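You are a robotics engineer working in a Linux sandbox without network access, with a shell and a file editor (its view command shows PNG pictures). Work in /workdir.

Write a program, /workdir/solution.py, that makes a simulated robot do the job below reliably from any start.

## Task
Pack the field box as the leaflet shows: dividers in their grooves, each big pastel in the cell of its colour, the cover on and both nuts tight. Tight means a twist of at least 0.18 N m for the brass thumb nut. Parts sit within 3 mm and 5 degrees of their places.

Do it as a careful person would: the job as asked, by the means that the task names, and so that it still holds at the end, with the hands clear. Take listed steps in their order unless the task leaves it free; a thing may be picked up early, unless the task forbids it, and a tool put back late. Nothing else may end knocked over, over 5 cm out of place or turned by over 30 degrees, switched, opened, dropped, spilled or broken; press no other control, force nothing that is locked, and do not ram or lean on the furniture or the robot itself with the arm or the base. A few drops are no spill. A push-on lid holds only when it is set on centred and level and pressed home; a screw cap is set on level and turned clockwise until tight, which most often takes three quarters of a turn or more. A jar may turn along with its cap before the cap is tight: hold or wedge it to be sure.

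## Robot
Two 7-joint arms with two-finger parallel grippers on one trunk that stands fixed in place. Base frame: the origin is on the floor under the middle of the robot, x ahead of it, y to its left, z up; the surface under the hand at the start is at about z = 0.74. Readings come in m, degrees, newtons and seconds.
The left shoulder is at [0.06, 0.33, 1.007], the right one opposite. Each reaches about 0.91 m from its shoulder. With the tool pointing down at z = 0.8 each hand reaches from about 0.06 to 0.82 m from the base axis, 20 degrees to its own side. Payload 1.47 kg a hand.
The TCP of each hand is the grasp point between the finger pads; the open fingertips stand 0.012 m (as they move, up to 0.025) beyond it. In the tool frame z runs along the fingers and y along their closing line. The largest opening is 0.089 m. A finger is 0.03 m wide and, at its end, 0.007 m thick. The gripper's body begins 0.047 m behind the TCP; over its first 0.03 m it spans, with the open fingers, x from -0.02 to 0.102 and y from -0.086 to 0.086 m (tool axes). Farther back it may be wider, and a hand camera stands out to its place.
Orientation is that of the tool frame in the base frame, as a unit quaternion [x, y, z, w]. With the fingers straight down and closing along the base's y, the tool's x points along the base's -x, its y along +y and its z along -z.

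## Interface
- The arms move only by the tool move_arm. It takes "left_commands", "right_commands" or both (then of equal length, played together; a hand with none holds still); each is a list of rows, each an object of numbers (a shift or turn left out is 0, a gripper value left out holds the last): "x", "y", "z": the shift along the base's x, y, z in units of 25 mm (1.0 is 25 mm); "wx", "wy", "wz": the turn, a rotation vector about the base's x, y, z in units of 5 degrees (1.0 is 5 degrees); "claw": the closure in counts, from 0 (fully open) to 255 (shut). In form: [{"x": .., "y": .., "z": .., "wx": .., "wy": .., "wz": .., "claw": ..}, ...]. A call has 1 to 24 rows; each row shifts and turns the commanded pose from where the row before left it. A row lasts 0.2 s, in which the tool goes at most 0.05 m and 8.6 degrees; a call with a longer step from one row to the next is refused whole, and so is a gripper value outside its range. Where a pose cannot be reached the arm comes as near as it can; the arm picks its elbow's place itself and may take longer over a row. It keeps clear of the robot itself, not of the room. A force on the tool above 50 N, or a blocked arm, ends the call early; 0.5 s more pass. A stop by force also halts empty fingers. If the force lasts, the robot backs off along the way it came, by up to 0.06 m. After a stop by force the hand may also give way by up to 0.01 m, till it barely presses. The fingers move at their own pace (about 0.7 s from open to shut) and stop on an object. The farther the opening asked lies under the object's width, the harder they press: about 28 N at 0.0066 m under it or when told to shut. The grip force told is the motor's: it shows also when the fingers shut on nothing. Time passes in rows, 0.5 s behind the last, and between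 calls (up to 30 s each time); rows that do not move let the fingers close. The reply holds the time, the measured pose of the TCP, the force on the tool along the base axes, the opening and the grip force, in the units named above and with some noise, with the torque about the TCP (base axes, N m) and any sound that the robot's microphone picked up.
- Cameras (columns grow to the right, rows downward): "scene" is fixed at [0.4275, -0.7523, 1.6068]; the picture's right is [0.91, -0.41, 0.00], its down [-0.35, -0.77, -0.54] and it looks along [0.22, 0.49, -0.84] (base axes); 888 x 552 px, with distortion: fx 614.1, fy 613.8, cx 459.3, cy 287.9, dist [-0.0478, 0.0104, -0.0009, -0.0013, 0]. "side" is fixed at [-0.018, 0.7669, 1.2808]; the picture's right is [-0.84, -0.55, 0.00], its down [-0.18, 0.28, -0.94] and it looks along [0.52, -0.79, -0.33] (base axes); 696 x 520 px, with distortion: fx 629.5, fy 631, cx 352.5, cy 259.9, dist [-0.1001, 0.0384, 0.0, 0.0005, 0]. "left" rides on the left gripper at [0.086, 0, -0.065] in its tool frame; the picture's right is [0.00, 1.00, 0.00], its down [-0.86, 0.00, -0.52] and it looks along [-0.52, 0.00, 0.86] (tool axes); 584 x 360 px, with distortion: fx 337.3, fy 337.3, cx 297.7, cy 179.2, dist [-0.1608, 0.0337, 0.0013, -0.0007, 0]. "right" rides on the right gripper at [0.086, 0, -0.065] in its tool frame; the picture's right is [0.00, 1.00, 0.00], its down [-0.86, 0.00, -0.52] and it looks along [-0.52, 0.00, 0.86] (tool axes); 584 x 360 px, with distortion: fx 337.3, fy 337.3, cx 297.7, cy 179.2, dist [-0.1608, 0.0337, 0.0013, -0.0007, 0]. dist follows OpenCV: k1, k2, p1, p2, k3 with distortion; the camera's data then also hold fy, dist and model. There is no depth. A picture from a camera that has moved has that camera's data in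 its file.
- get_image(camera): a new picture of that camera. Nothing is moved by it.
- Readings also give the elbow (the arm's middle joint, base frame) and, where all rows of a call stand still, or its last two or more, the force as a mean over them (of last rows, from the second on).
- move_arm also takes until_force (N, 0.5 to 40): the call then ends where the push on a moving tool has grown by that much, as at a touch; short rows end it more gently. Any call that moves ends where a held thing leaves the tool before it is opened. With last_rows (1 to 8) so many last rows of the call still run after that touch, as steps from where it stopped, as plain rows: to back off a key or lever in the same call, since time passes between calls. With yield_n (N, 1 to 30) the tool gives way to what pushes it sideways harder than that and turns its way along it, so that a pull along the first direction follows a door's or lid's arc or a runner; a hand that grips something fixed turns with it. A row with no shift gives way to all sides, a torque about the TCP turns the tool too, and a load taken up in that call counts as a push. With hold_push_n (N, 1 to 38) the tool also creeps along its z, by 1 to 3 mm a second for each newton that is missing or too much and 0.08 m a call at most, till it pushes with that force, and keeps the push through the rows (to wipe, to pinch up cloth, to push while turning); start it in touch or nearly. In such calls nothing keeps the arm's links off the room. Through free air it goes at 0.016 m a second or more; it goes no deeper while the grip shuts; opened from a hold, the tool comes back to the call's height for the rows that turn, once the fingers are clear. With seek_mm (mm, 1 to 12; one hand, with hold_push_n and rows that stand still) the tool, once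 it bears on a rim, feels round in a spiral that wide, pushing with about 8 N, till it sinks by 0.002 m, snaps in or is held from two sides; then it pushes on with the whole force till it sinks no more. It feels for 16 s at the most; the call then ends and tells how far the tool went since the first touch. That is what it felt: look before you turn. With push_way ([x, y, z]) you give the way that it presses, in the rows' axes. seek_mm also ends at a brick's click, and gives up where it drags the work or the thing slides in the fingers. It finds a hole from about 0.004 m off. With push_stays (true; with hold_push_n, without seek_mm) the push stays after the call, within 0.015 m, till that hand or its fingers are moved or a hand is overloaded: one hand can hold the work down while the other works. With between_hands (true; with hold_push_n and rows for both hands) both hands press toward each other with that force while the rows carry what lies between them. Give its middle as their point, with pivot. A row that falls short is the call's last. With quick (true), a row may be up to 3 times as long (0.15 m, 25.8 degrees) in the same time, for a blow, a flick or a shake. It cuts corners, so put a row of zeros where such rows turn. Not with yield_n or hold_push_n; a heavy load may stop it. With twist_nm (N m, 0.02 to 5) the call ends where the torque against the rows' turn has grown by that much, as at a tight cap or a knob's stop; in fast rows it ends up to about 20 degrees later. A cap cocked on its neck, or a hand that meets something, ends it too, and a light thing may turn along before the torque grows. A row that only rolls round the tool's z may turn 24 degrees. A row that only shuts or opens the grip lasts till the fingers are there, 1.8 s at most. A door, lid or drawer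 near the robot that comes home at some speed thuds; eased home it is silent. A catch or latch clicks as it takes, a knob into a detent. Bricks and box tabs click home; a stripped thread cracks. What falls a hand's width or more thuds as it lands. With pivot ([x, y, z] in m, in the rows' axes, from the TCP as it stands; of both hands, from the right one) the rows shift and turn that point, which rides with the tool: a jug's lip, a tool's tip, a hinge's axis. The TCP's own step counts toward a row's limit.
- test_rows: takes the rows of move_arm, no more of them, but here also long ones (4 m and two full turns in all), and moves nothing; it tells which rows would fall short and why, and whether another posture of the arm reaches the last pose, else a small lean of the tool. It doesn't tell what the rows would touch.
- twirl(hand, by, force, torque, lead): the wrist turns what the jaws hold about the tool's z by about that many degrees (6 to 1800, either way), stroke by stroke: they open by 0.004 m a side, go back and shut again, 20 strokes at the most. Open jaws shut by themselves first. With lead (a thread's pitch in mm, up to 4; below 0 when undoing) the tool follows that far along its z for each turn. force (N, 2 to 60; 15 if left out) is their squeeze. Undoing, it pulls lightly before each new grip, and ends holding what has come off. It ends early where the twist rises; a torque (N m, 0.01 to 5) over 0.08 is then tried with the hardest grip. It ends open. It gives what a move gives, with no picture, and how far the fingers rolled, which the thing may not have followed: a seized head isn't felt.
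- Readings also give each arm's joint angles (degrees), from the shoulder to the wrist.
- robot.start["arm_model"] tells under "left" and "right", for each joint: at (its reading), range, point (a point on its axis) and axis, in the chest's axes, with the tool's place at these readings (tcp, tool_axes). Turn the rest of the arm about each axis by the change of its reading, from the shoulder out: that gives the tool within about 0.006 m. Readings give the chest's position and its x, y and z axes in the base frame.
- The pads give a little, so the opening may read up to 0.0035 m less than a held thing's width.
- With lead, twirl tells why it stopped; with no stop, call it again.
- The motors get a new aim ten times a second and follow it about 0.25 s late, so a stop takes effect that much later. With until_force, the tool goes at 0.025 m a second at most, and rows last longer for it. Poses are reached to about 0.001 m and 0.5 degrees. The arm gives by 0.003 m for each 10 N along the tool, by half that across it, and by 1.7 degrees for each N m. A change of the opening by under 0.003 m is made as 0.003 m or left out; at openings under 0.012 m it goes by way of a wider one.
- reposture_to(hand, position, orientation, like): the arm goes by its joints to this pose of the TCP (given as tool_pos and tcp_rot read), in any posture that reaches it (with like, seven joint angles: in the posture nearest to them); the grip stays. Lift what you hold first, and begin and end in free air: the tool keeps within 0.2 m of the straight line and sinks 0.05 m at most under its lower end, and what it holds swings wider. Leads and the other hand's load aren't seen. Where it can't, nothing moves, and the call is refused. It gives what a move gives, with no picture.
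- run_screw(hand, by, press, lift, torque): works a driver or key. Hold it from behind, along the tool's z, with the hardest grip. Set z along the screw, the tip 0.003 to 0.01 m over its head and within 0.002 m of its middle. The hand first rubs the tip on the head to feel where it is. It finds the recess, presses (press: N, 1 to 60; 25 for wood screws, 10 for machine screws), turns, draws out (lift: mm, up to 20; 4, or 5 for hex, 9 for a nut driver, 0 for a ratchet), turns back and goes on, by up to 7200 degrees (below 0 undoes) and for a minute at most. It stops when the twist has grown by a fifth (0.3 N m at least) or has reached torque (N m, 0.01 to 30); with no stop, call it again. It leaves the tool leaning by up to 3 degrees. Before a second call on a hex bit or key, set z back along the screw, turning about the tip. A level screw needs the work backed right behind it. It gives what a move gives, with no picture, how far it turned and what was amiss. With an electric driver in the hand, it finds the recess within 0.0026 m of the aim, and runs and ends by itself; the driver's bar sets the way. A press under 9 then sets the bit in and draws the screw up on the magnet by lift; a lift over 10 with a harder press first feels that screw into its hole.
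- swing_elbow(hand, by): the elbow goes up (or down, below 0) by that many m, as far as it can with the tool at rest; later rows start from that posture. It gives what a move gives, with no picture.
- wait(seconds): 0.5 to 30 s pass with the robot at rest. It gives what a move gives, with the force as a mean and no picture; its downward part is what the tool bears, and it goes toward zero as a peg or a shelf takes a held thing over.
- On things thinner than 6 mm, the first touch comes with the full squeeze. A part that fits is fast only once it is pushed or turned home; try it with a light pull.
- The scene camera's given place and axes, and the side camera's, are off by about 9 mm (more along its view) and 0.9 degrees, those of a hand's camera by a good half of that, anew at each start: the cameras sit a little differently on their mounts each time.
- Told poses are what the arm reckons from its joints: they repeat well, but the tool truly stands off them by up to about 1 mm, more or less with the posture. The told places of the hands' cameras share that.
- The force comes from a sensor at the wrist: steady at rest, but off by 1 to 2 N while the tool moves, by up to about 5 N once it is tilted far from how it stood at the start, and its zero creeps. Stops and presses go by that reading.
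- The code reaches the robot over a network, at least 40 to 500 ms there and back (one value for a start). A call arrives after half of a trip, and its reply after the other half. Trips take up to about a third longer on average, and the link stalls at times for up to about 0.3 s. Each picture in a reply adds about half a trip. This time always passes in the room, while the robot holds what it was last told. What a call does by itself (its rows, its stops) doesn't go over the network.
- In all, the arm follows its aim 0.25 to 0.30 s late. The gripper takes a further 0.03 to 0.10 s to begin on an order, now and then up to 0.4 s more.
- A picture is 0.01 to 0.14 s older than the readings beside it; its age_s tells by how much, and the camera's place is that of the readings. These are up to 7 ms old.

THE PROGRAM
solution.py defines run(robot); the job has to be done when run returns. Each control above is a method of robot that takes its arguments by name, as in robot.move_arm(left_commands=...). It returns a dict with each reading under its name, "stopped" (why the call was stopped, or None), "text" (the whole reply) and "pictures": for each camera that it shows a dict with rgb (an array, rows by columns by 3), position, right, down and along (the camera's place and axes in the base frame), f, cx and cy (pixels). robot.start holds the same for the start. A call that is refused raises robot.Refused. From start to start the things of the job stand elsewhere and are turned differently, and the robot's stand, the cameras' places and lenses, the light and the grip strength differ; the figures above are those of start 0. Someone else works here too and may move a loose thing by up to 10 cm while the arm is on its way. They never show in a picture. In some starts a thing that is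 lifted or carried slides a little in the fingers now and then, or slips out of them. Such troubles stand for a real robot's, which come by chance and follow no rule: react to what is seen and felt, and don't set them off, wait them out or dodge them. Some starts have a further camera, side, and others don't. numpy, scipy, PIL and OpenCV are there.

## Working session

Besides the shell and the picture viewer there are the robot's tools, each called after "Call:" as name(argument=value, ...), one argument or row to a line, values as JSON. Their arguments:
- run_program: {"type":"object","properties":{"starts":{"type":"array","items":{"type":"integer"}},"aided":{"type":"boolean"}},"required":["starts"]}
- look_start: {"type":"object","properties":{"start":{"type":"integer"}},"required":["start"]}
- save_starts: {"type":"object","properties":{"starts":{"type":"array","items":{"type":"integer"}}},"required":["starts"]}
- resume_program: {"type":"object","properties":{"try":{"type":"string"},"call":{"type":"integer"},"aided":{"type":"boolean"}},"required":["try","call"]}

Start 0 reads:
time_s: 0.0
left_tool_pos: [0.4606, 0.047, 0.9993]
left_tcp_rot: [0.0, 1.0, 0.0, 0.0]
left_ft_force: [0.0, 0.0, 0.0]
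left_torque: [0.0, 0.0, 0.0]
left_gripper_width: 0.0887
left_grasp_force: 0.0
left_joint angles: [25.0, 2.9, 10.5, 108.2, -0.6, 68.9, -144.3]
left_elbow: [0.116, 0.2931, 1.2971]
right_tool_pos: [0.436, -0.4192, 1.0736]
right_tcp_rot: [-0.001, 1.0, 0.0, 0.0]
right_ft_force: [0.0, 0.0, 0.0]
right_torque: [0.0, 0.0, 0.0]
right_gripper_width: 0.0887
right_grasp_force: 0.2
right_joint angles: [-69.0, -27.1, 43.7, 117.0, 18.5, 83.7, 149.2]
right_elbow: [0.0579, -0.224, 1.2851]
chest position: [0.0001, 0.0002, 1.0072]
chest axes: [[1.0, 0.0004, 0.0], [-0.0004, 1.0, 0.0], [0.0, 0.0, 1.0]]
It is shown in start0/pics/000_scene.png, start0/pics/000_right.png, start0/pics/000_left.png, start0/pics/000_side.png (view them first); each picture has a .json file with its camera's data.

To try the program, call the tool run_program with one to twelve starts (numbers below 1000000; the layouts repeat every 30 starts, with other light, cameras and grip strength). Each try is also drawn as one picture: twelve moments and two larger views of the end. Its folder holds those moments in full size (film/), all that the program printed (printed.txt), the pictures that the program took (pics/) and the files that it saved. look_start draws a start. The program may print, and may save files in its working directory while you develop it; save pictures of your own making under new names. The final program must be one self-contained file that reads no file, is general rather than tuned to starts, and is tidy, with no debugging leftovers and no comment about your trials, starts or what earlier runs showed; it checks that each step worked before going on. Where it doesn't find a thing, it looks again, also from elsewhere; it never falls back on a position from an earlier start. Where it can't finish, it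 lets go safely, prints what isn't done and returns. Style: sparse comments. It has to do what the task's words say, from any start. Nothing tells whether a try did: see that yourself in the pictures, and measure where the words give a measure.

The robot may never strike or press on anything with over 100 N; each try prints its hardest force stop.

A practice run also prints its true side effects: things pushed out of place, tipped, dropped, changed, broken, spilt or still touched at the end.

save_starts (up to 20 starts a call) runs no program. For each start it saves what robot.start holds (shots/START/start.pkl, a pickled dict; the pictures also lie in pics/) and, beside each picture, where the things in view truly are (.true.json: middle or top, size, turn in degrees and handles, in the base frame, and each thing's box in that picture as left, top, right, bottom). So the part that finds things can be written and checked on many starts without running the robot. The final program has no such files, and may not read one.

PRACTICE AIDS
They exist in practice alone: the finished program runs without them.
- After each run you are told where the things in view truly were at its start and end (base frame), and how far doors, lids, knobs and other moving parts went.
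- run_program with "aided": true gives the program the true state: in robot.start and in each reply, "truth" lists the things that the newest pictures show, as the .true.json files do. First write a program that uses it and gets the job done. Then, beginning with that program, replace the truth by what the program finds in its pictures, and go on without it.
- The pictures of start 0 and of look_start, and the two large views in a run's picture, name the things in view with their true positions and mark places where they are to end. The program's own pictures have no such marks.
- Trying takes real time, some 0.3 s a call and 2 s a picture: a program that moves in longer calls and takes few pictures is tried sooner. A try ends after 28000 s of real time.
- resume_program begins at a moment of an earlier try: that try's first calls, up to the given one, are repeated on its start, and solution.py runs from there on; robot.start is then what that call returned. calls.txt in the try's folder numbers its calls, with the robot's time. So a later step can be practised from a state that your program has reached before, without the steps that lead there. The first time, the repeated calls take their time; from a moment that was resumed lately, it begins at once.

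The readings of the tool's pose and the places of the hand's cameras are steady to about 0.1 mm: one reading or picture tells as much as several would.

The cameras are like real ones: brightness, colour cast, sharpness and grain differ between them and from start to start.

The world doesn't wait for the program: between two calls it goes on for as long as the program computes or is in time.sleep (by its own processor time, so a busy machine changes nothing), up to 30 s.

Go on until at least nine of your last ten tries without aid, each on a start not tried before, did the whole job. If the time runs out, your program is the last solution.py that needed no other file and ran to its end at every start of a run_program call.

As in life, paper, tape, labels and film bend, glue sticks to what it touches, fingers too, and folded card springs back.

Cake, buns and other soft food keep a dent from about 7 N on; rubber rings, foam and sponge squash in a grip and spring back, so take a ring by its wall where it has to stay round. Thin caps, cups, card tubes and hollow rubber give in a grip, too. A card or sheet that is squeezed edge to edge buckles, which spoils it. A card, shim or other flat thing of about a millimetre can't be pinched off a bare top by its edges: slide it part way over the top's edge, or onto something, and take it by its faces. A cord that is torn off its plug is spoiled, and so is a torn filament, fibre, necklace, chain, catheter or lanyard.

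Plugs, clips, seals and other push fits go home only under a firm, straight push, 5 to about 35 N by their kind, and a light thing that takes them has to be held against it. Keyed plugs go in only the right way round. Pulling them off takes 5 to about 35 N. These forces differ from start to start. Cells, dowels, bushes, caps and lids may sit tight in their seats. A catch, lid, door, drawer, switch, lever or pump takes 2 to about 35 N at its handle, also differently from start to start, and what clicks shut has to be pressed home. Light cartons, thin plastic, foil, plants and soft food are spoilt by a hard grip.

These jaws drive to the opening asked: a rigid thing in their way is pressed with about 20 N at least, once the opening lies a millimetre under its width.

```bash
cd /workdir; ls -laR . | head -50; for f in start0/pics/*.json; do echo $f; cat $f; echo; done; nproc; free -g; python3 -c "import cv2, scipy, numpy; print(cv2.__version__, scipy.__version__, numpy.__version__)"
```

```text
.:
total 16
drwxr-xr-x  4 agent agent 4096 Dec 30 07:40 .
drwxr-xr-x 22 root  root  4096 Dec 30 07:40 ..
drwxr-xr-x  2 agent agent 4096 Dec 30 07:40 pics
drwxr-xr-x  3 agent agent 4096 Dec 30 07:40 start0

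./pics:
total 8
drwxr-xr-x 2 agent agent 4096 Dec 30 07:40 .
drwxr-xr-x 4 agent agent 4096 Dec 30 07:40 ..

./start0:
total 12
drwxr-xr-x 3 agent agent 4096 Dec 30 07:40 .
drwxr-xr-x 4 agent agent 4096 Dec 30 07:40 ..
drwxr-xr-x 2 agent agent 4096 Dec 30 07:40 pics

./start0/pics:
total 1600
drwxr-xr-x 2 agent agent   4096 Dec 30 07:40 .
drwxr-xr-x 3 agent agent   4096 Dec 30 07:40 ..
-rw-r--r-- 1 agent agent    275 Jan  1  1970 000_left.json
-rw-r--r-- 1 agent agent 239755 Jan  1  1970 000_left.png
-rw-r--r-- 1 agent agent    275 Jan  1  1970 000_right.json
-rw-r--r-- 1 agent agent 259029 Jan  1  1970 000_right.png
-rw-r--r-- 1 agent agent    276 Jan  1  1970 000_scene.json
-rw-r--r-- 1 agent agent 647095 Jan  1  1970 000_scene.png
-rw-r--r-- 1 agent agent    274 Jan  1  1970 000_side.json
-rw-r--r-- 1 agent agent 458862 Jan  1  1970 000_side.png
start0/pics/000_left.json
{"position": [0.3742, 0.0465, 1.0631], "right": [-0.0011, 1.0, -0.0006], "down": [0.8562, 0.0013, 0.5167], "along": [0.5167, 0.0001, -0.8562], "f": 337.3, "cx": 297.7, "cy": 179.2, "fy": 337.3, "dist": [-0.1608, 0.0337, 0.0013, -0.0007, 0], "model": "radial", "age_s": 0.044}
start0/pics/000_right.json
{"position": [0.3498, -0.4195, 1.1373], "right": [-0.0024, 1.0, 0.0005], "down": [0.8558, 0.0018, 0.5173], "along": [0.5173, 0.0016, -0.8558], "f": 337.3, "cx": 297.7, "cy": 179.2, "fy": 337.3, "dist": [-0.1608, 0.0337, 0.0013, -0.0007, 0], "model": "radial", "age_s": 0.037}
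start0/pics/000_scene.json
{"position": [0.4275, -0.7523, 1.6068], "right": [0.9102, -0.4141, 0.0], "down": [-0.349, -0.7671, -0.5383], "along": [0.2229, 0.49, -0.8428], "f": 614.1, "cx": 459.3, "cy": 287.9, "fy": 613.8, "dist": [-0.0478, 0.0104, -0.0009, -0.0013, 0], "model": "radial", "age_s": 0.093}
start0/pics/000_side.json
{"position": [-0.018, 0.7669, 1.2808], "right": [-0.8355, -0.5496, 0.0], "down": [-0.1816, 0.2761, -0.9438], "along": [0.5187, -0.7885, -0.3305], "f": 629.5, "cx": 352.5, "cy": 259.9, "fy": 631.0, "dist": [-0.1001, 0.0384, 0.0, 0.0005, 0], "model": "radial", "age_s": 0.074}
2
               total        used        free      shared  buff/cache   available
Mem:               3           0           3           0           0           3
Swap:              0           0           0
4.12.0 1.16.1 2.3.5
```

View /workdir/start0/pics/000_scene.png

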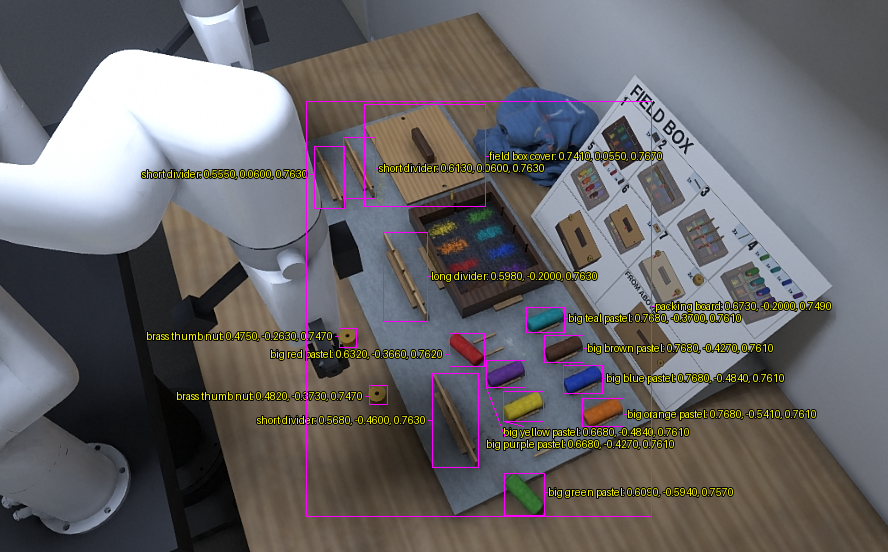

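View /workdir/start0/pics/000_right.png

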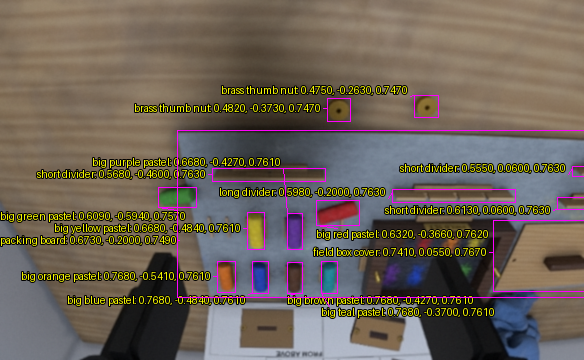

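View /workdir/start0/pics/000_left.png

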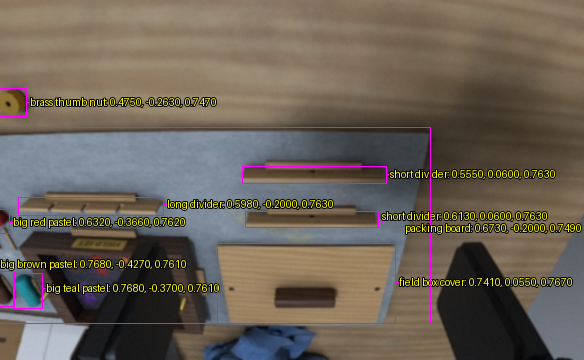

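View /workdir/start0/pics/000_side.png

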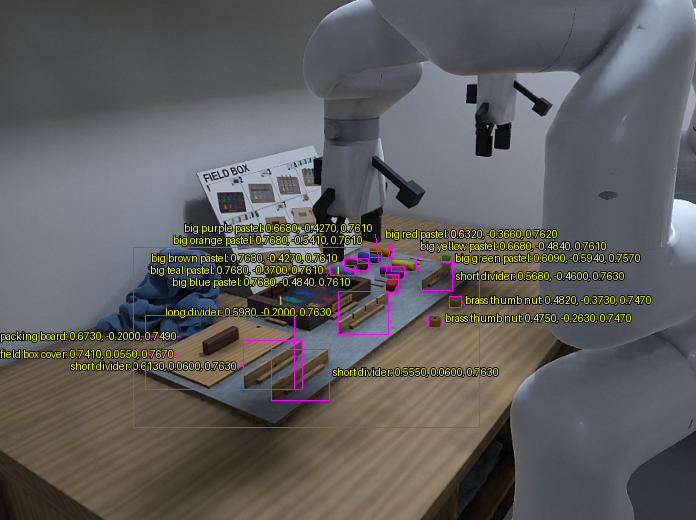

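Call:
save_starts(
  starts=[0,1,2,3,4,5,6,7,8,9,10,11,12,13,14,15,16,17,18,19],
)

```text
shots/0: start.pkl, pics/000_scene.true.json, pics/000_right.true.json, pics/000_left.true.json, pics/000_side.true.json
shots/1: start.pkl, pics/000_scene.true.json, pics/000_right.true.json, pics/000_left.true.json, pics/000_side.true.json
shots/2: start.pkl, pics/000_scene.true.json, pics/000_right.true.json, pics/000_left.true.json, pics/000_side.true.json
shots/3: start.pkl, pics/000_scene.true.json, pics/000_right.true.json, pics/000_left.true.json, pics/000_side.true.json
shots/4: start.pkl, pics/000_scene.true.json, pics/000_right.true.json, pics/000_left.true.json, pics/000_side.true.json
shots/5: start.pkl, pics/000_scene.true.json, pics/000_right.true.json, pics/000_left.true.json, pics/000_side.true.json
shots/6: start.pkl, pics/000_scene.true.json, pics/000_right.true.json, pics/000_left.true.json, pics/000_side.true.json
shots/7: start.pkl, pics/000_scene.true.json, pics/000_right.true.json, pics/000_left.true.json, pics/000_side.true.json
shots/8: start.pkl, pics/000_scene.true.json, pics/000_right.true.json, pics/000_left.true.json, pics/000_side.true.json
shots/9: start.pkl, pics/000_scene.true.json, pics/000_right.true.json, pics/000_left.true.json, pics/000_side.true.json
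shots/10: start.pkl, pics/000_scene.true.json, pics/000_right.true.json, pics/000_left.true.json, pics/000_side.true.json
shots/11: start.pkl, pics/000_scene.true.json, pics/000_right.true.json, pics/000_left.true.json, pics/000_side.true.json
shots/12: start.pkl, pics/000_scene.true.json, pics/000_right.true.json, pics/000_left.true.json, pics/000_side.true.json
shots/13: start.pkl, pics/000_scene.true.json, pics/000_right.true.json, pics/000_left.true.json, pics/000_side.true.json
shots/14: start.pkl, pics/000_scene.true.json, pics/000_right.true.json, pics/000_left.true.json, pics/000_side.true.json
shots/15: start.pkl, pics/000_scene.true.json, pics/000_right.true.json, pics/000_left.true.json, pics/000_side.true.json
shots/16: start.pkl, pics/000_scene.true.json, pics/000_right.true.json, pics/000_left.true.json, pics/000_side.true.json
shots/17: start.pkl, pics/000_scene.true.json, pics/000_right.true.json, pics/000_left.true.json, pics/000_side.true.json
shots/18: start.pkl, pics/000_scene.true.json, pics/000_right.true.json, pics/000_left.true.json, pics/000_side.true.json
shots/19: start.pkl, pics/000_scene.true.json, pics/000_right.true.json, pics/000_left.true.json, pics/000_side.true.json
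```

```bash
cd /workdir; ls shots/0 shots/0/pics; python3 -c "
import json,pickle
d=json.load(open('shots/0/pics/000_scene.true.json'))
print(json.dumps(d)[:6000])
s=pickle.load(open('shots/0/start.pkl','rb'))
for k,v in s.items():
    if k=='pictures':
        for c,p in v.items(): print(c,{a:(b.shape if a=='rgb' else b) for a,b in p.items()})
    else: print(k,v)
"
```

```text
shots/0:
pics
start.pkl

shots/0/pics:
000_left.json
000_left.png
000_left.true.json
000_right.json
000_right.png
000_right.true.json
000_scene.json
000_scene.png
000_scene.true.json
000_side.json
000_side.png
000_side.true.json
{"time_s": 0.0, "things": [{"name": "long divider", "centre": [0.598, -0.2, 0.763], "size": [0.178, 0.004, 0.025], "yaw": -90.0, "tilt": 0, "foot_top_z": [0.751, 0.776], "box": [383, 232, 427, 321]}, {"name": "short divider", "centre": [0.613, 0.06, 0.763], "size": [0.146, 0.004, 0.025], "yaw": -90.0, "tilt": 0, "foot_top_z": [0.751, 0.776], "box": [343, 137, 375, 198]}, {"name": "short divider", "centre": [0.555, 0.06, 0.763], "size": [0.146, 0.004, 0.025], "yaw": -90.0, "tilt": 0, "foot_top_z": [0.751, 0.776], "box": [314, 146, 344, 208]}, {"name": "short divider", "centre": [0.568, -0.46, 0.763], "size": [0.146, 0.004, 0.025], "yaw": -90.0, "tilt": 0, "foot_top_z": [0.751, 0.776], "box": [432, 373, 478, 467]}, {"name": "big yellow pastel", "centre": [0.668, -0.484, 0.761], "size": [0.06, 0.023, 0.02], "yaw": 0.0, "tilt": 0, "foot_top_z": [0.751, 0.771], "box": [503, 391, 543, 421]}, {"name": "big orange pastel", "centre": [0.768, -0.541, 0.761], "size": [0.06, 0.023, 0.02], "yaw": 0.0, "tilt": 0, "foot_top_z": [0.751, 0.771], "box": [582, 398, 623, 426]}, {"name": "big red pastel", "centre": [0.632, -0.366, 0.762], "size": [0.06, 0.022, 0.02], "yaw": -69.0, "tilt": 12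, "foot_top_z": [0.749, 0.774], "box": [449, 333, 484, 366]}, {"name": "big brown pastel", "centre": [0.768, -0.427, 0.761], "size": [0.059, 0.023, 0.02], "yaw": 0.0, "tilt": 0, "foot_top_z": [0.751, 0.771], "box": [544, 335, 583, 362]}, {"name": "big green pastel", "centre": [0.609, -0.594, 0.757], "size": [0.06, 0.023, 0.02], "yaw": -69.0, "tilt": 17, "foot_top_z": [0.738, 0.776], "box": [504, 473, 544, 515]}, {"name": "big teal pastel", "centre": [0.768, -0.37, 0.761], "size": [0.059, 0.022, 0.02], "yaw": 0.0, "tilt": 0, "foot_top_z": [0.751, 0.771], "box": [526, 307, 564, 332]}, {"name": "big blue pastel", "centre": [0.768, -0.484, 0.761], "size": [0.06, 0.023, 0.02], "yaw": 0.0, "tilt": 0, "foot_top_z": [0.751, 0.771], "box": [563, 365, 602, 393]}, {"name": "big purple pastel", "centre": [0.668, -0.427, 0.761], "size": [0.059, 0.022, 0.02], "yaw": 0.0, "tilt": 0, "foot_top_z": [0.751, 0.771], "box": [486, 360, 525, 387]}, {"name": "field box cover", "centre": [0.741, 0.055, 0.767], "size": [0.22, 0.158, 0.032], "yaw": -90.0, "tilt": 0, "foot_top_z": [0.751, 0.783], "box": [364, 104, 485, 206]}, {"name": "brass thumb nut", "centre": [0.475, -0.263, 0.747], "size": [0.026, 0.026, 0.015], "yaw": 106.0, "tilt": 0, "foot_top_z": [0.74, 0.755], "box": [339, 328, 356, 347]}, {"name": "brass thumb nut", "centre": [0.482, -0.373, 0.747], "size": [0.026, 0.026, 0.015], "yaw": -57.0, "tilt": 0, "foot_top_z": [0.74, 0.755], "box": [369, 385, 387, 404]}, {"name": "packing board", "centre": [0.673, -0.2, 0.749], "size": [0.76, 0.32, 0.019], "yaw": -90.0, "tilt": 0, "foot_top_z": [0.74, 0.759], "box": [306, 101, 651, 516]}]}
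stopped None
text time_s: 0.0
left_tool_pos: [0.4606, 0.047, 0.9993]
left_tcp_rot: [0.0, 1.0, 0.0, 0.0]
left_ft_force: [0.0, 0.0, 0.0]
left_torque: [0.0, 0.0, 0.0]
left_gripper_width: 0.0887
left_grasp_force: 0.0
left_joint angles: [25.0, 2.9, 10.5, 108.2, -0.6, 68.9, -144.3]
left_elbow: [0.116, 0.2931, 1.2971]
right_tool_pos: [0.436, -0.4192, 1.0736]
right_tcp_rot: [-0.001, 1.0, 0.0, 0.0]
right_ft_force: [0.0, 0.0, 0.0]
right_torque: [0.0, 0.0, 0.0]
right_gripper_width: 0.0887
right_grasp_force: 0.2
right_joint angles: [-69.0, -27.1, 43.7, 117.0, 18.5, 83.7, 149.2]
right_elbow: [0.0579, -0.224, 1.2851]
chest position: [0.0001, 0.0002, 1.0072]
chest axes: [[1.0, 0.0004, 0.0], [-0.0004, 1.0, 0.0], [0.0, 0.0, 1.0]]
time_s 0.0
left_tool_pos [0.4606, 0.047, 0.9993]
left_tcp_rot [0.0, 1.0, 0.0, 0.0]
left_ft_force [0.0, 0.0, 0.0]
left_torque [0.0, 0.0, 0.0]
left_gripper_width 0.0887
left_grasp_force 0.0
left_joint angles [25.0, 2.9, 10.5, 108.2, -0.6, 68.9, -144.3]
left_elbow [0.116, 0.2931, 1.2971]
right_tool_pos [0.436, -0.4192, 1.0736]
right_tcp_rot [-0.001, 1.0, 0.0, 0.0]
right_ft_force [0.0, 0.0, 0.0]
right_torque [0.0, 0.0, 0.0]
right_gripper_width 0.0887
right_grasp_force 0.2
right_joint angles [-69.0, -27.1, 43.7, 117.0, 18.5, 83.7, 149.2]
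right_elbow [0.0579, -0.224, 1.2851]
chest position [0.0001, 0.0002, 1.0072]
chest axes [[1.0, 0.0004, 0.0], [-0.0004, 1.0, 0.0], [0.0, 0.0, 1.0]]
scene {'position': array([ 0.4275, -0.7523,  1.6068]), 'right': array([ 0.9102, -0.4141,  0.    ]), 'down': array([-0.349 , -0.7671, -0.5383]), 'along': array([ 0.2229,  0.49  , -0.8428]), 'f': 614.1, 'cx': 459.3, 'cy': 287.9, 'fy': 613.8, 'dist': array([-0.0478,  0.0104, -0.0009, -0.0013,  0.    ]), 'model': 'radial', 'age_s': 0.093, 'rgb': (552, 888, 3)}
right {'position': array([ 0.3498, -0.4195,  1.1373]), 'right': array([-2.4e-03,  1.0e+00,  5.0e-04]), 'down': array([0.8558, 0.0018, 0.5173]), 'along': array([ 0.5173,  0.0016, -0.8558]), 'f': 337.3, 'cx': 297.7, 'cy': 179.2, 'fy': 337.3, 'dist': array([-0.1608,  0.0337,  0.0013, -0.0007,  0.    ]), 'model': 'radial', 'age_s': 0.037, 'rgb': (360, 584, 3)}
left {'position': array([0.3742, 0.0465, 1.0631]), 'right': array([-1.1e-03,  1.0e+00, -6.0e-04]), 'down': array([0.8562, 0.0013, 0.5167]), 'along': array([ 5.167e-01,  1.000e-04, -8.562e-01]), 'f': 337.3, 'cx': 297.7, 'cy': 179.2, 'fy': 337.3, 'dist': array([-0.1608,  0.0337,  0.0013, -0.0007,  0.    ]), 'model': 'radial', 'age_s': 0.044, 'rgb': (360, 584, 3)}
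side {'position': array([-0.018 ,  0.7669,  1.2808]), 'right': array([-0.8355, -0.5496,  0.    ]), 'down': array([-0.1816,  0.2761, -0.9438]), 'along': array([ 0.5187, -0.7885, -0.3305]), 'f': 629.5, 'cx': 352.5, 'cy': 259.9, 'fy': 631.0, 'dist': array([-0.1001,  0.0384,  0.    ,  0.0005,  0.    ]), 'model': 'radial', 'age_s': 0.074, 'rgb': (520, 696, 3)}
arm_model {'left': {'at': [25.04, 2.92, 10.47, 108.23, -0.56, 68.91, -144.28], 'range': [[-175.0, 175.0], [-116.0, 118.0], [-175.0, 175.0], [-3.0, 181.0], [-175.0, 175.0], [-95.0, 178.0], [-175.0, 175.0]], 'point': [[0.06, 0.33, 0.0], [0.06, 0.33, 0.0], [0.0735, 0.3237, 0.2926], [0.1162, 0.2932, 0.29], [0.3988, 0.0911, 0.239], [0.3988, 0.0911, 0.239], [0.4605, 0.0467, 0.142]], 'axis': [[0.0, 0.0, -1.0], [0.4233, 0.906, 0.0], [-0.0461, 0.0215, -0.9987], [0.5806, 0.8141, -0.0092], [-0.7577, 0.5445, 0.3599], [0.5835, 0.8121, -0.0002], [0.0001, 0.0001, 1.0]], 'slides': [False, False, False, False, False, False, False], 'tcp': [0.4605, 0.0467, -0.0078], 'tool_axes': [[-1.0, -0.0004, 0.0001], [-0.0004, 1.0, -0.0001], [-0.0001, -0.0001, -1.0]]}, 'right': {'at': [-69.03, -27.11, 43.74, 116.98, 18.54, 83.65, 149.18], 'range': [[-175.0, 175.0], [-116.0, 118.0], [-175.0, 175.0], [-3.0, 181.0], [-175.0, 175.0], [-95.0, 178.0], [-175.0, 175.0]], 'point': [[0.06, -0.33, 0.0], [0.06, -0.33, 0.0], [0.0122, -0.2053, 0.2608], [0.0582, -0.2239, 0.2781], [0.3704, -0.3808, 0.3133], [0.3704, -0.3808, 0.3133], [0.4357, -0.4195, 0.2163]], 'axis': [[0.0, 0.0, 1.0], [0.9338, 0.3579, 0.0], [-0.1631, 0.4255, 0.8901], [0.4544, 0.8332, -0.3151], [0.8544, -0.5077, -0.1104], [0.5109, 0.8596, 0.001], [0.0006, 0.0008, -1.0]], 'slides': [False, False, False, False, False, False, False], 'tcp': [0.4358, -0.4194, 0.0665], 'tool_axes': [[-1.0, -0.0016, -0.0006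], [-0.0016, 1.0, 0.0008], [0.0006, 0.0008, -1.0]]}}
```

Call:
save_starts(
  starts=[20,21,22,23,24,25,26,27,28,29],
)

```text
shots/20: start.pkl, pics/000_scene.true.json, pics/000_right.true.json, pics/000_left.true.json, pics/000_side.true.json
shots/21: start.pkl, pics/000_scene.true.json, pics/000_right.true.json, pics/000_left.true.json, pics/000_side.true.json
shots/22: start.pkl, pics/000_scene.true.json, pics/000_right.true.json, pics/000_left.true.json, pics/000_side.true.json
shots/23: start.pkl, pics/000_scene.true.json, pics/000_right.true.json, pics/000_left.true.json, pics/000_side.true.json
shots/24: start.pkl, pics/000_scene.true.json, pics/000_right.true.json, pics/000_left.true.json, pics/000_side.true.json
shots/25: start.pkl, pics/000_scene.true.json, pics/000_right.true.json, pics/000_left.true.json, pics/000_side.true.json
shots/26: start.pkl, pics/000_scene.true.json, pics/000_right.true.json, pics/000_left.true.json, pics/000_side.true.json
shots/27: start.pkl, pics/000_scene.true.json, pics/000_right.true.json, pics/000_left.true.json, pics/000_side.true.json
shots/28: start.pkl, pics/000_scene.true.json, pics/000_right.true.json, pics/000_left.true.json, pics/000_side.true.json
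shots/29: start.pkl, pics/000_scene.true.json, pics/000_right.true.json, pics/000_left.true.json, pics/000_side.true.json
```

```bash
cd /workdir; mkdir -p tmp; cat > tmp/mont.py <<'E'
import pickle,numpy as np,cv2,sys
def mont(ims,cols,name,scale=1):
    ims=[cv2.resize(i,None,fx=scale,fy=scale,interpolation=cv2.INTER_AREA if scale<1 else cv2.INTER_CUBIC) for i in ims]
    h=max(i.shape[0] for i in ims);w=max(i.shape[1] for i in ims)
    rows=(len(ims)+cols-1)//cols
    M=np.zeros((rows*h,cols*w,3),np.uint8)
    for k,i in enumerate(ims):
        M[k//cols*h:k//cols*h+i.shape[0],k%cols*w:k%cols*w+i.shape[1]]=i
    cv2.imwrite(name,M[:,:,::-1])
if __name__=='__main__':
    for g in range(2):
        ims=[]
        for s in range(g*9,g*9+9):
            d=pickle.load(open(f'shots/{s}/start.pkl','rb'))
            im=d['pictures']['scene']['rgb'].copy()
            cv2.putText(im,str(s),(10,40),0,1.2,(255,0,0),2)
            ims.append(im)
        mont(ims,3,f'tmp/m{g}.png',0.7)
E
python3 tmp/mont.py
python3 - <<'E'
import pickle,cv2
d=pickle.load(open('/workdir/shots/0/start.pkl','rb'))
im=d['pictures']['scene']['rgb']
cv2.imwrite('/workdir/tmp/a.png',cv2.resize(im[60:530,290:850],None,fx=3,fy=3,interpolation=cv2.INTER_CUBIC)[:,:,::-1])
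E
```

```text
(no output)
```

View /workdir/tmp/a.png

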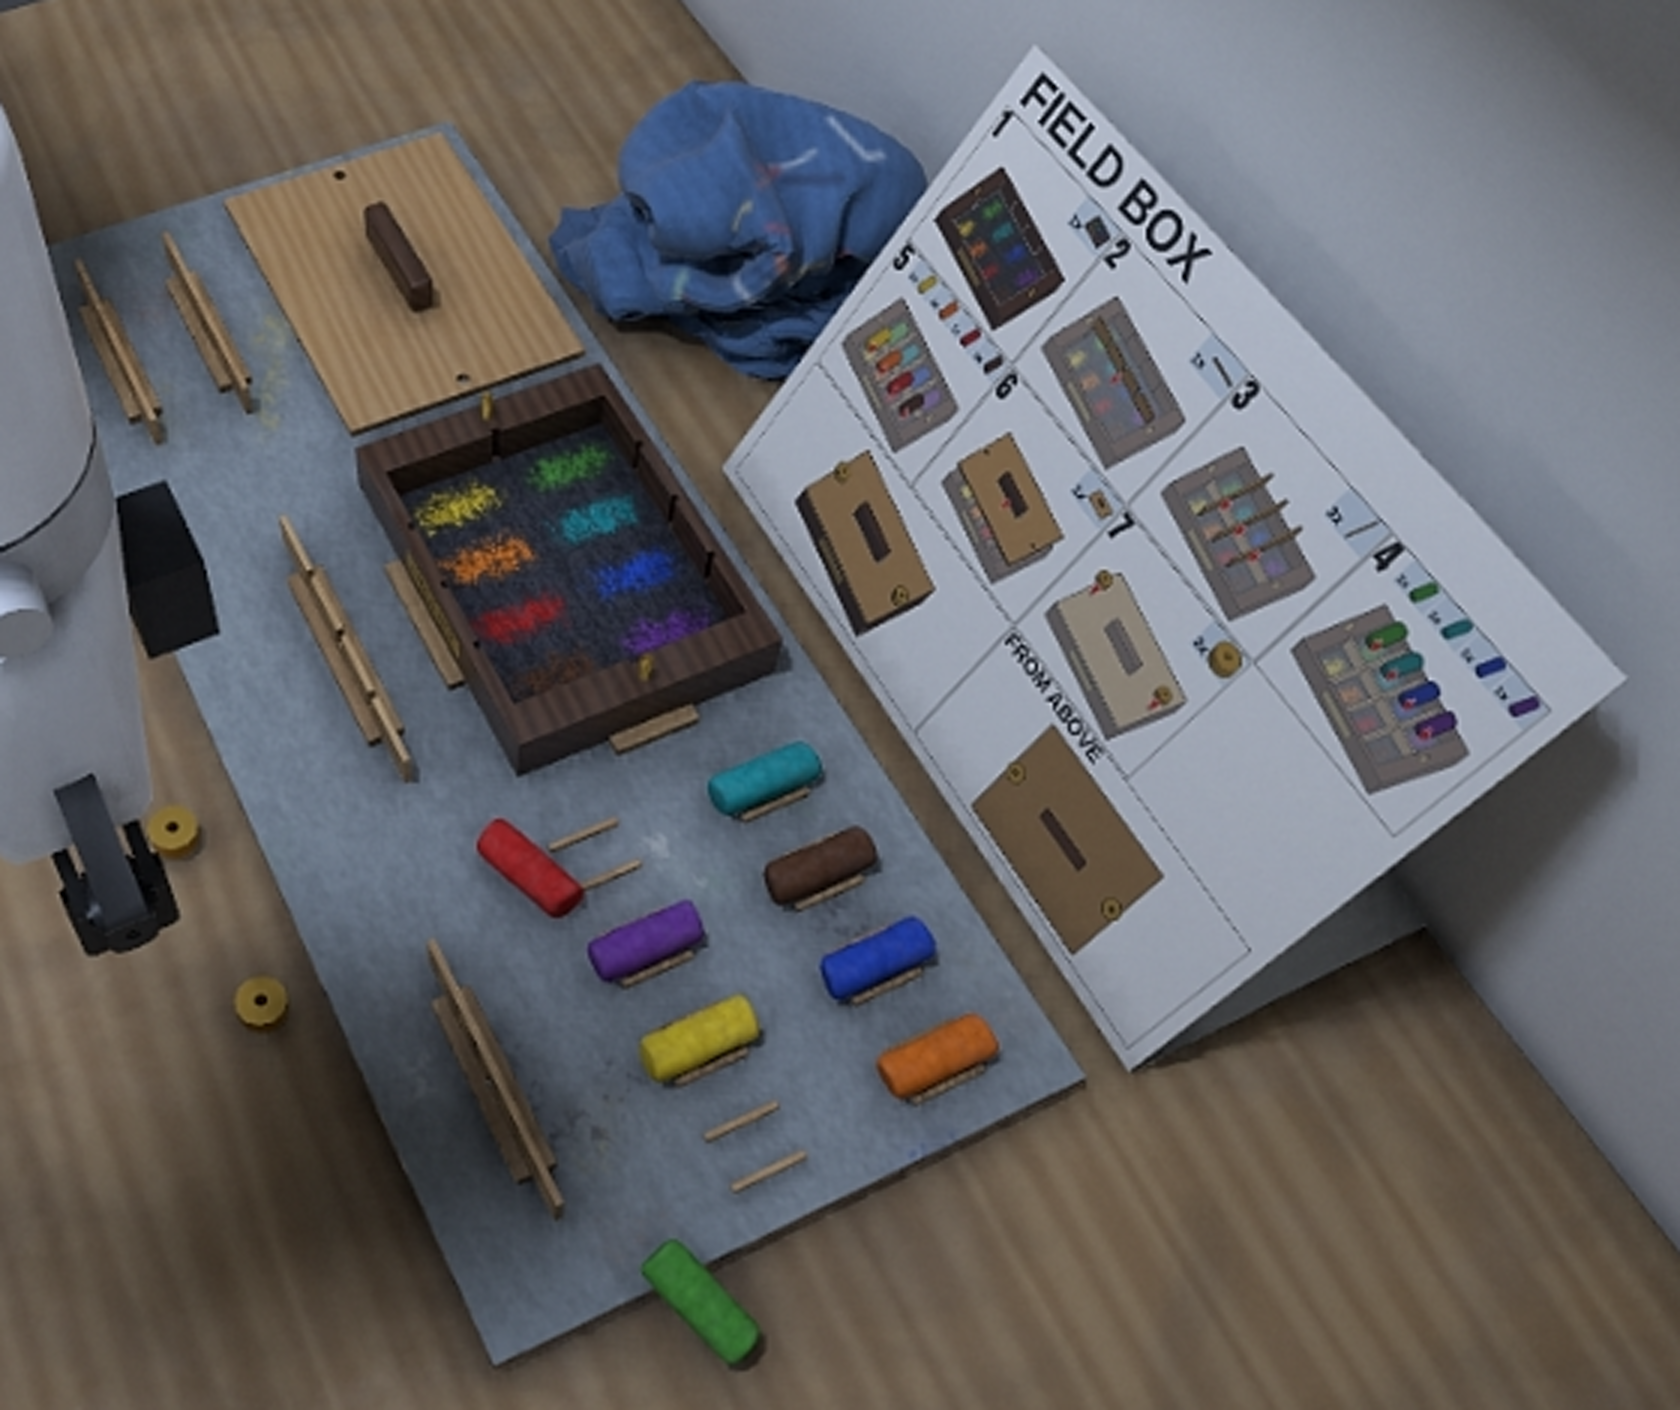

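View /workdir/tmp/m0.png

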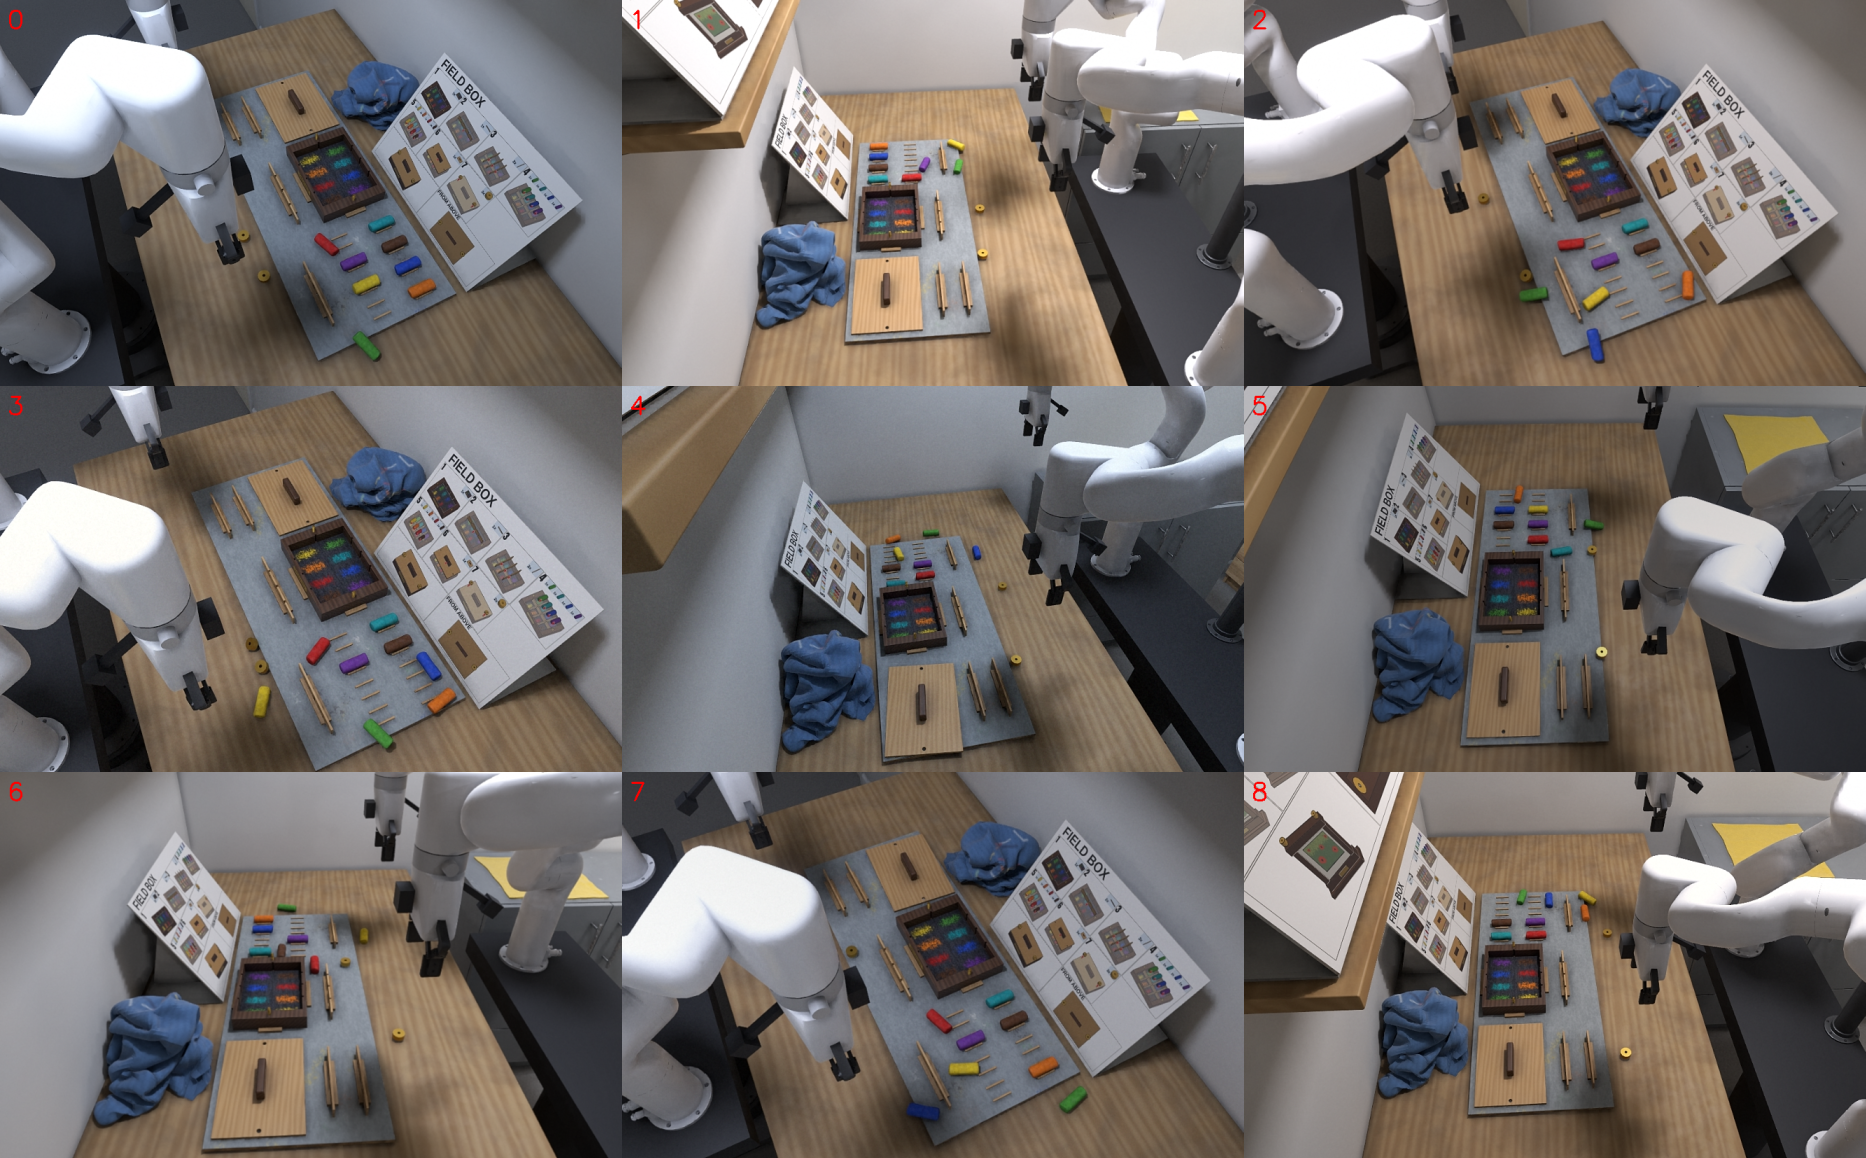

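```bash
cd /workdir; cat > tmp/truth.py <<'E'
import json,glob,pickle,numpy as np
def truth(s):
    out=[]
    for f in sorted(glob.glob(f'/workdir/shots/{s}/pics/*.true.json')):
        for t in json.load(open(f))['things']:
            if not any(o['name']==t['name'] and o['centre']==t['centre'] for o in out): out.append(t)
    return out
if __name__=='__main__':
  for s in range(30):
    T=truth(s)
    d=pickle.load(open(f'shots/{s}/start.pkl','rb'))
    b=[t for t in T if t['name']=='packing board'][0]
    a=np.radians(b['yaw']+90);R=np.array([[np.cos(a),np.sin(a)],[-np.sin(a),np.cos(a)]])
    def rel(t):
        p=R@(np.array(t['centre'][:2])-b['centre'][:2]);return '(%d,%d,%d|%d,%d)'%(round(p[0]*1e3),round(p[1]*1e3),round((t['centre'][2]-b['centre'][2])*1e3),t['yaw']-b['yaw']-90,t['tilt'])
    print(s,b['centre'],b['yaw'],list(d['pictures']),np.round(d['pictures']['scene']['position'],2),len(T), d['left_tool_pos'],d['right_tool_pos'])
    print('   ',' '.join(t['name'].replace('big ','').replace('brass thumb ','').replace('field box ','')[:3]+rel(t) for t in sorted(T,key=lambda t:t['name']) if t is not b))
E
python3 tmp/truth.py
```

```text
0 [0.673, -0.2, 0.749] -90.0 ['scene', 'right', 'left', 'side'] [ 0.43 -0.75  1.61] 16 [0.4606, 0.047, 0.9993] [0.436, -0.4192, 1.0736]
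    blu(95,-284,12|0,0) bro(95,-227,12|0,0) gre(-64,-394,8|-69,17) ora(95,-341,12|0,0) pur(-5,-227,12|0,0) red(-41,-166,13|-69,12) tea(95,-170,12|0,0) yel(-5,-284,12|0,0) nut(-198,-63,-2|106,0) nut(-191,-173,-2|-57,0) cov(68,255,18|-90,0) lon(-75,0,14|-90,0) sho(-60,260,14|-90,0) sho(-118,260,14|-90,0) sho(-105,-260,14|-90,0)Traceback (most recent call last):
  File "/workdir/tmp/truth.py", line 12, in <module>
    b=[t for t in T if t['name']=='packing board'][0]
      ~~~~~~~~~~~~~~~~~~~~~~~~~~~~~~~~~~~~~~~~~~~~^^^
IndexError: list index out of range
```

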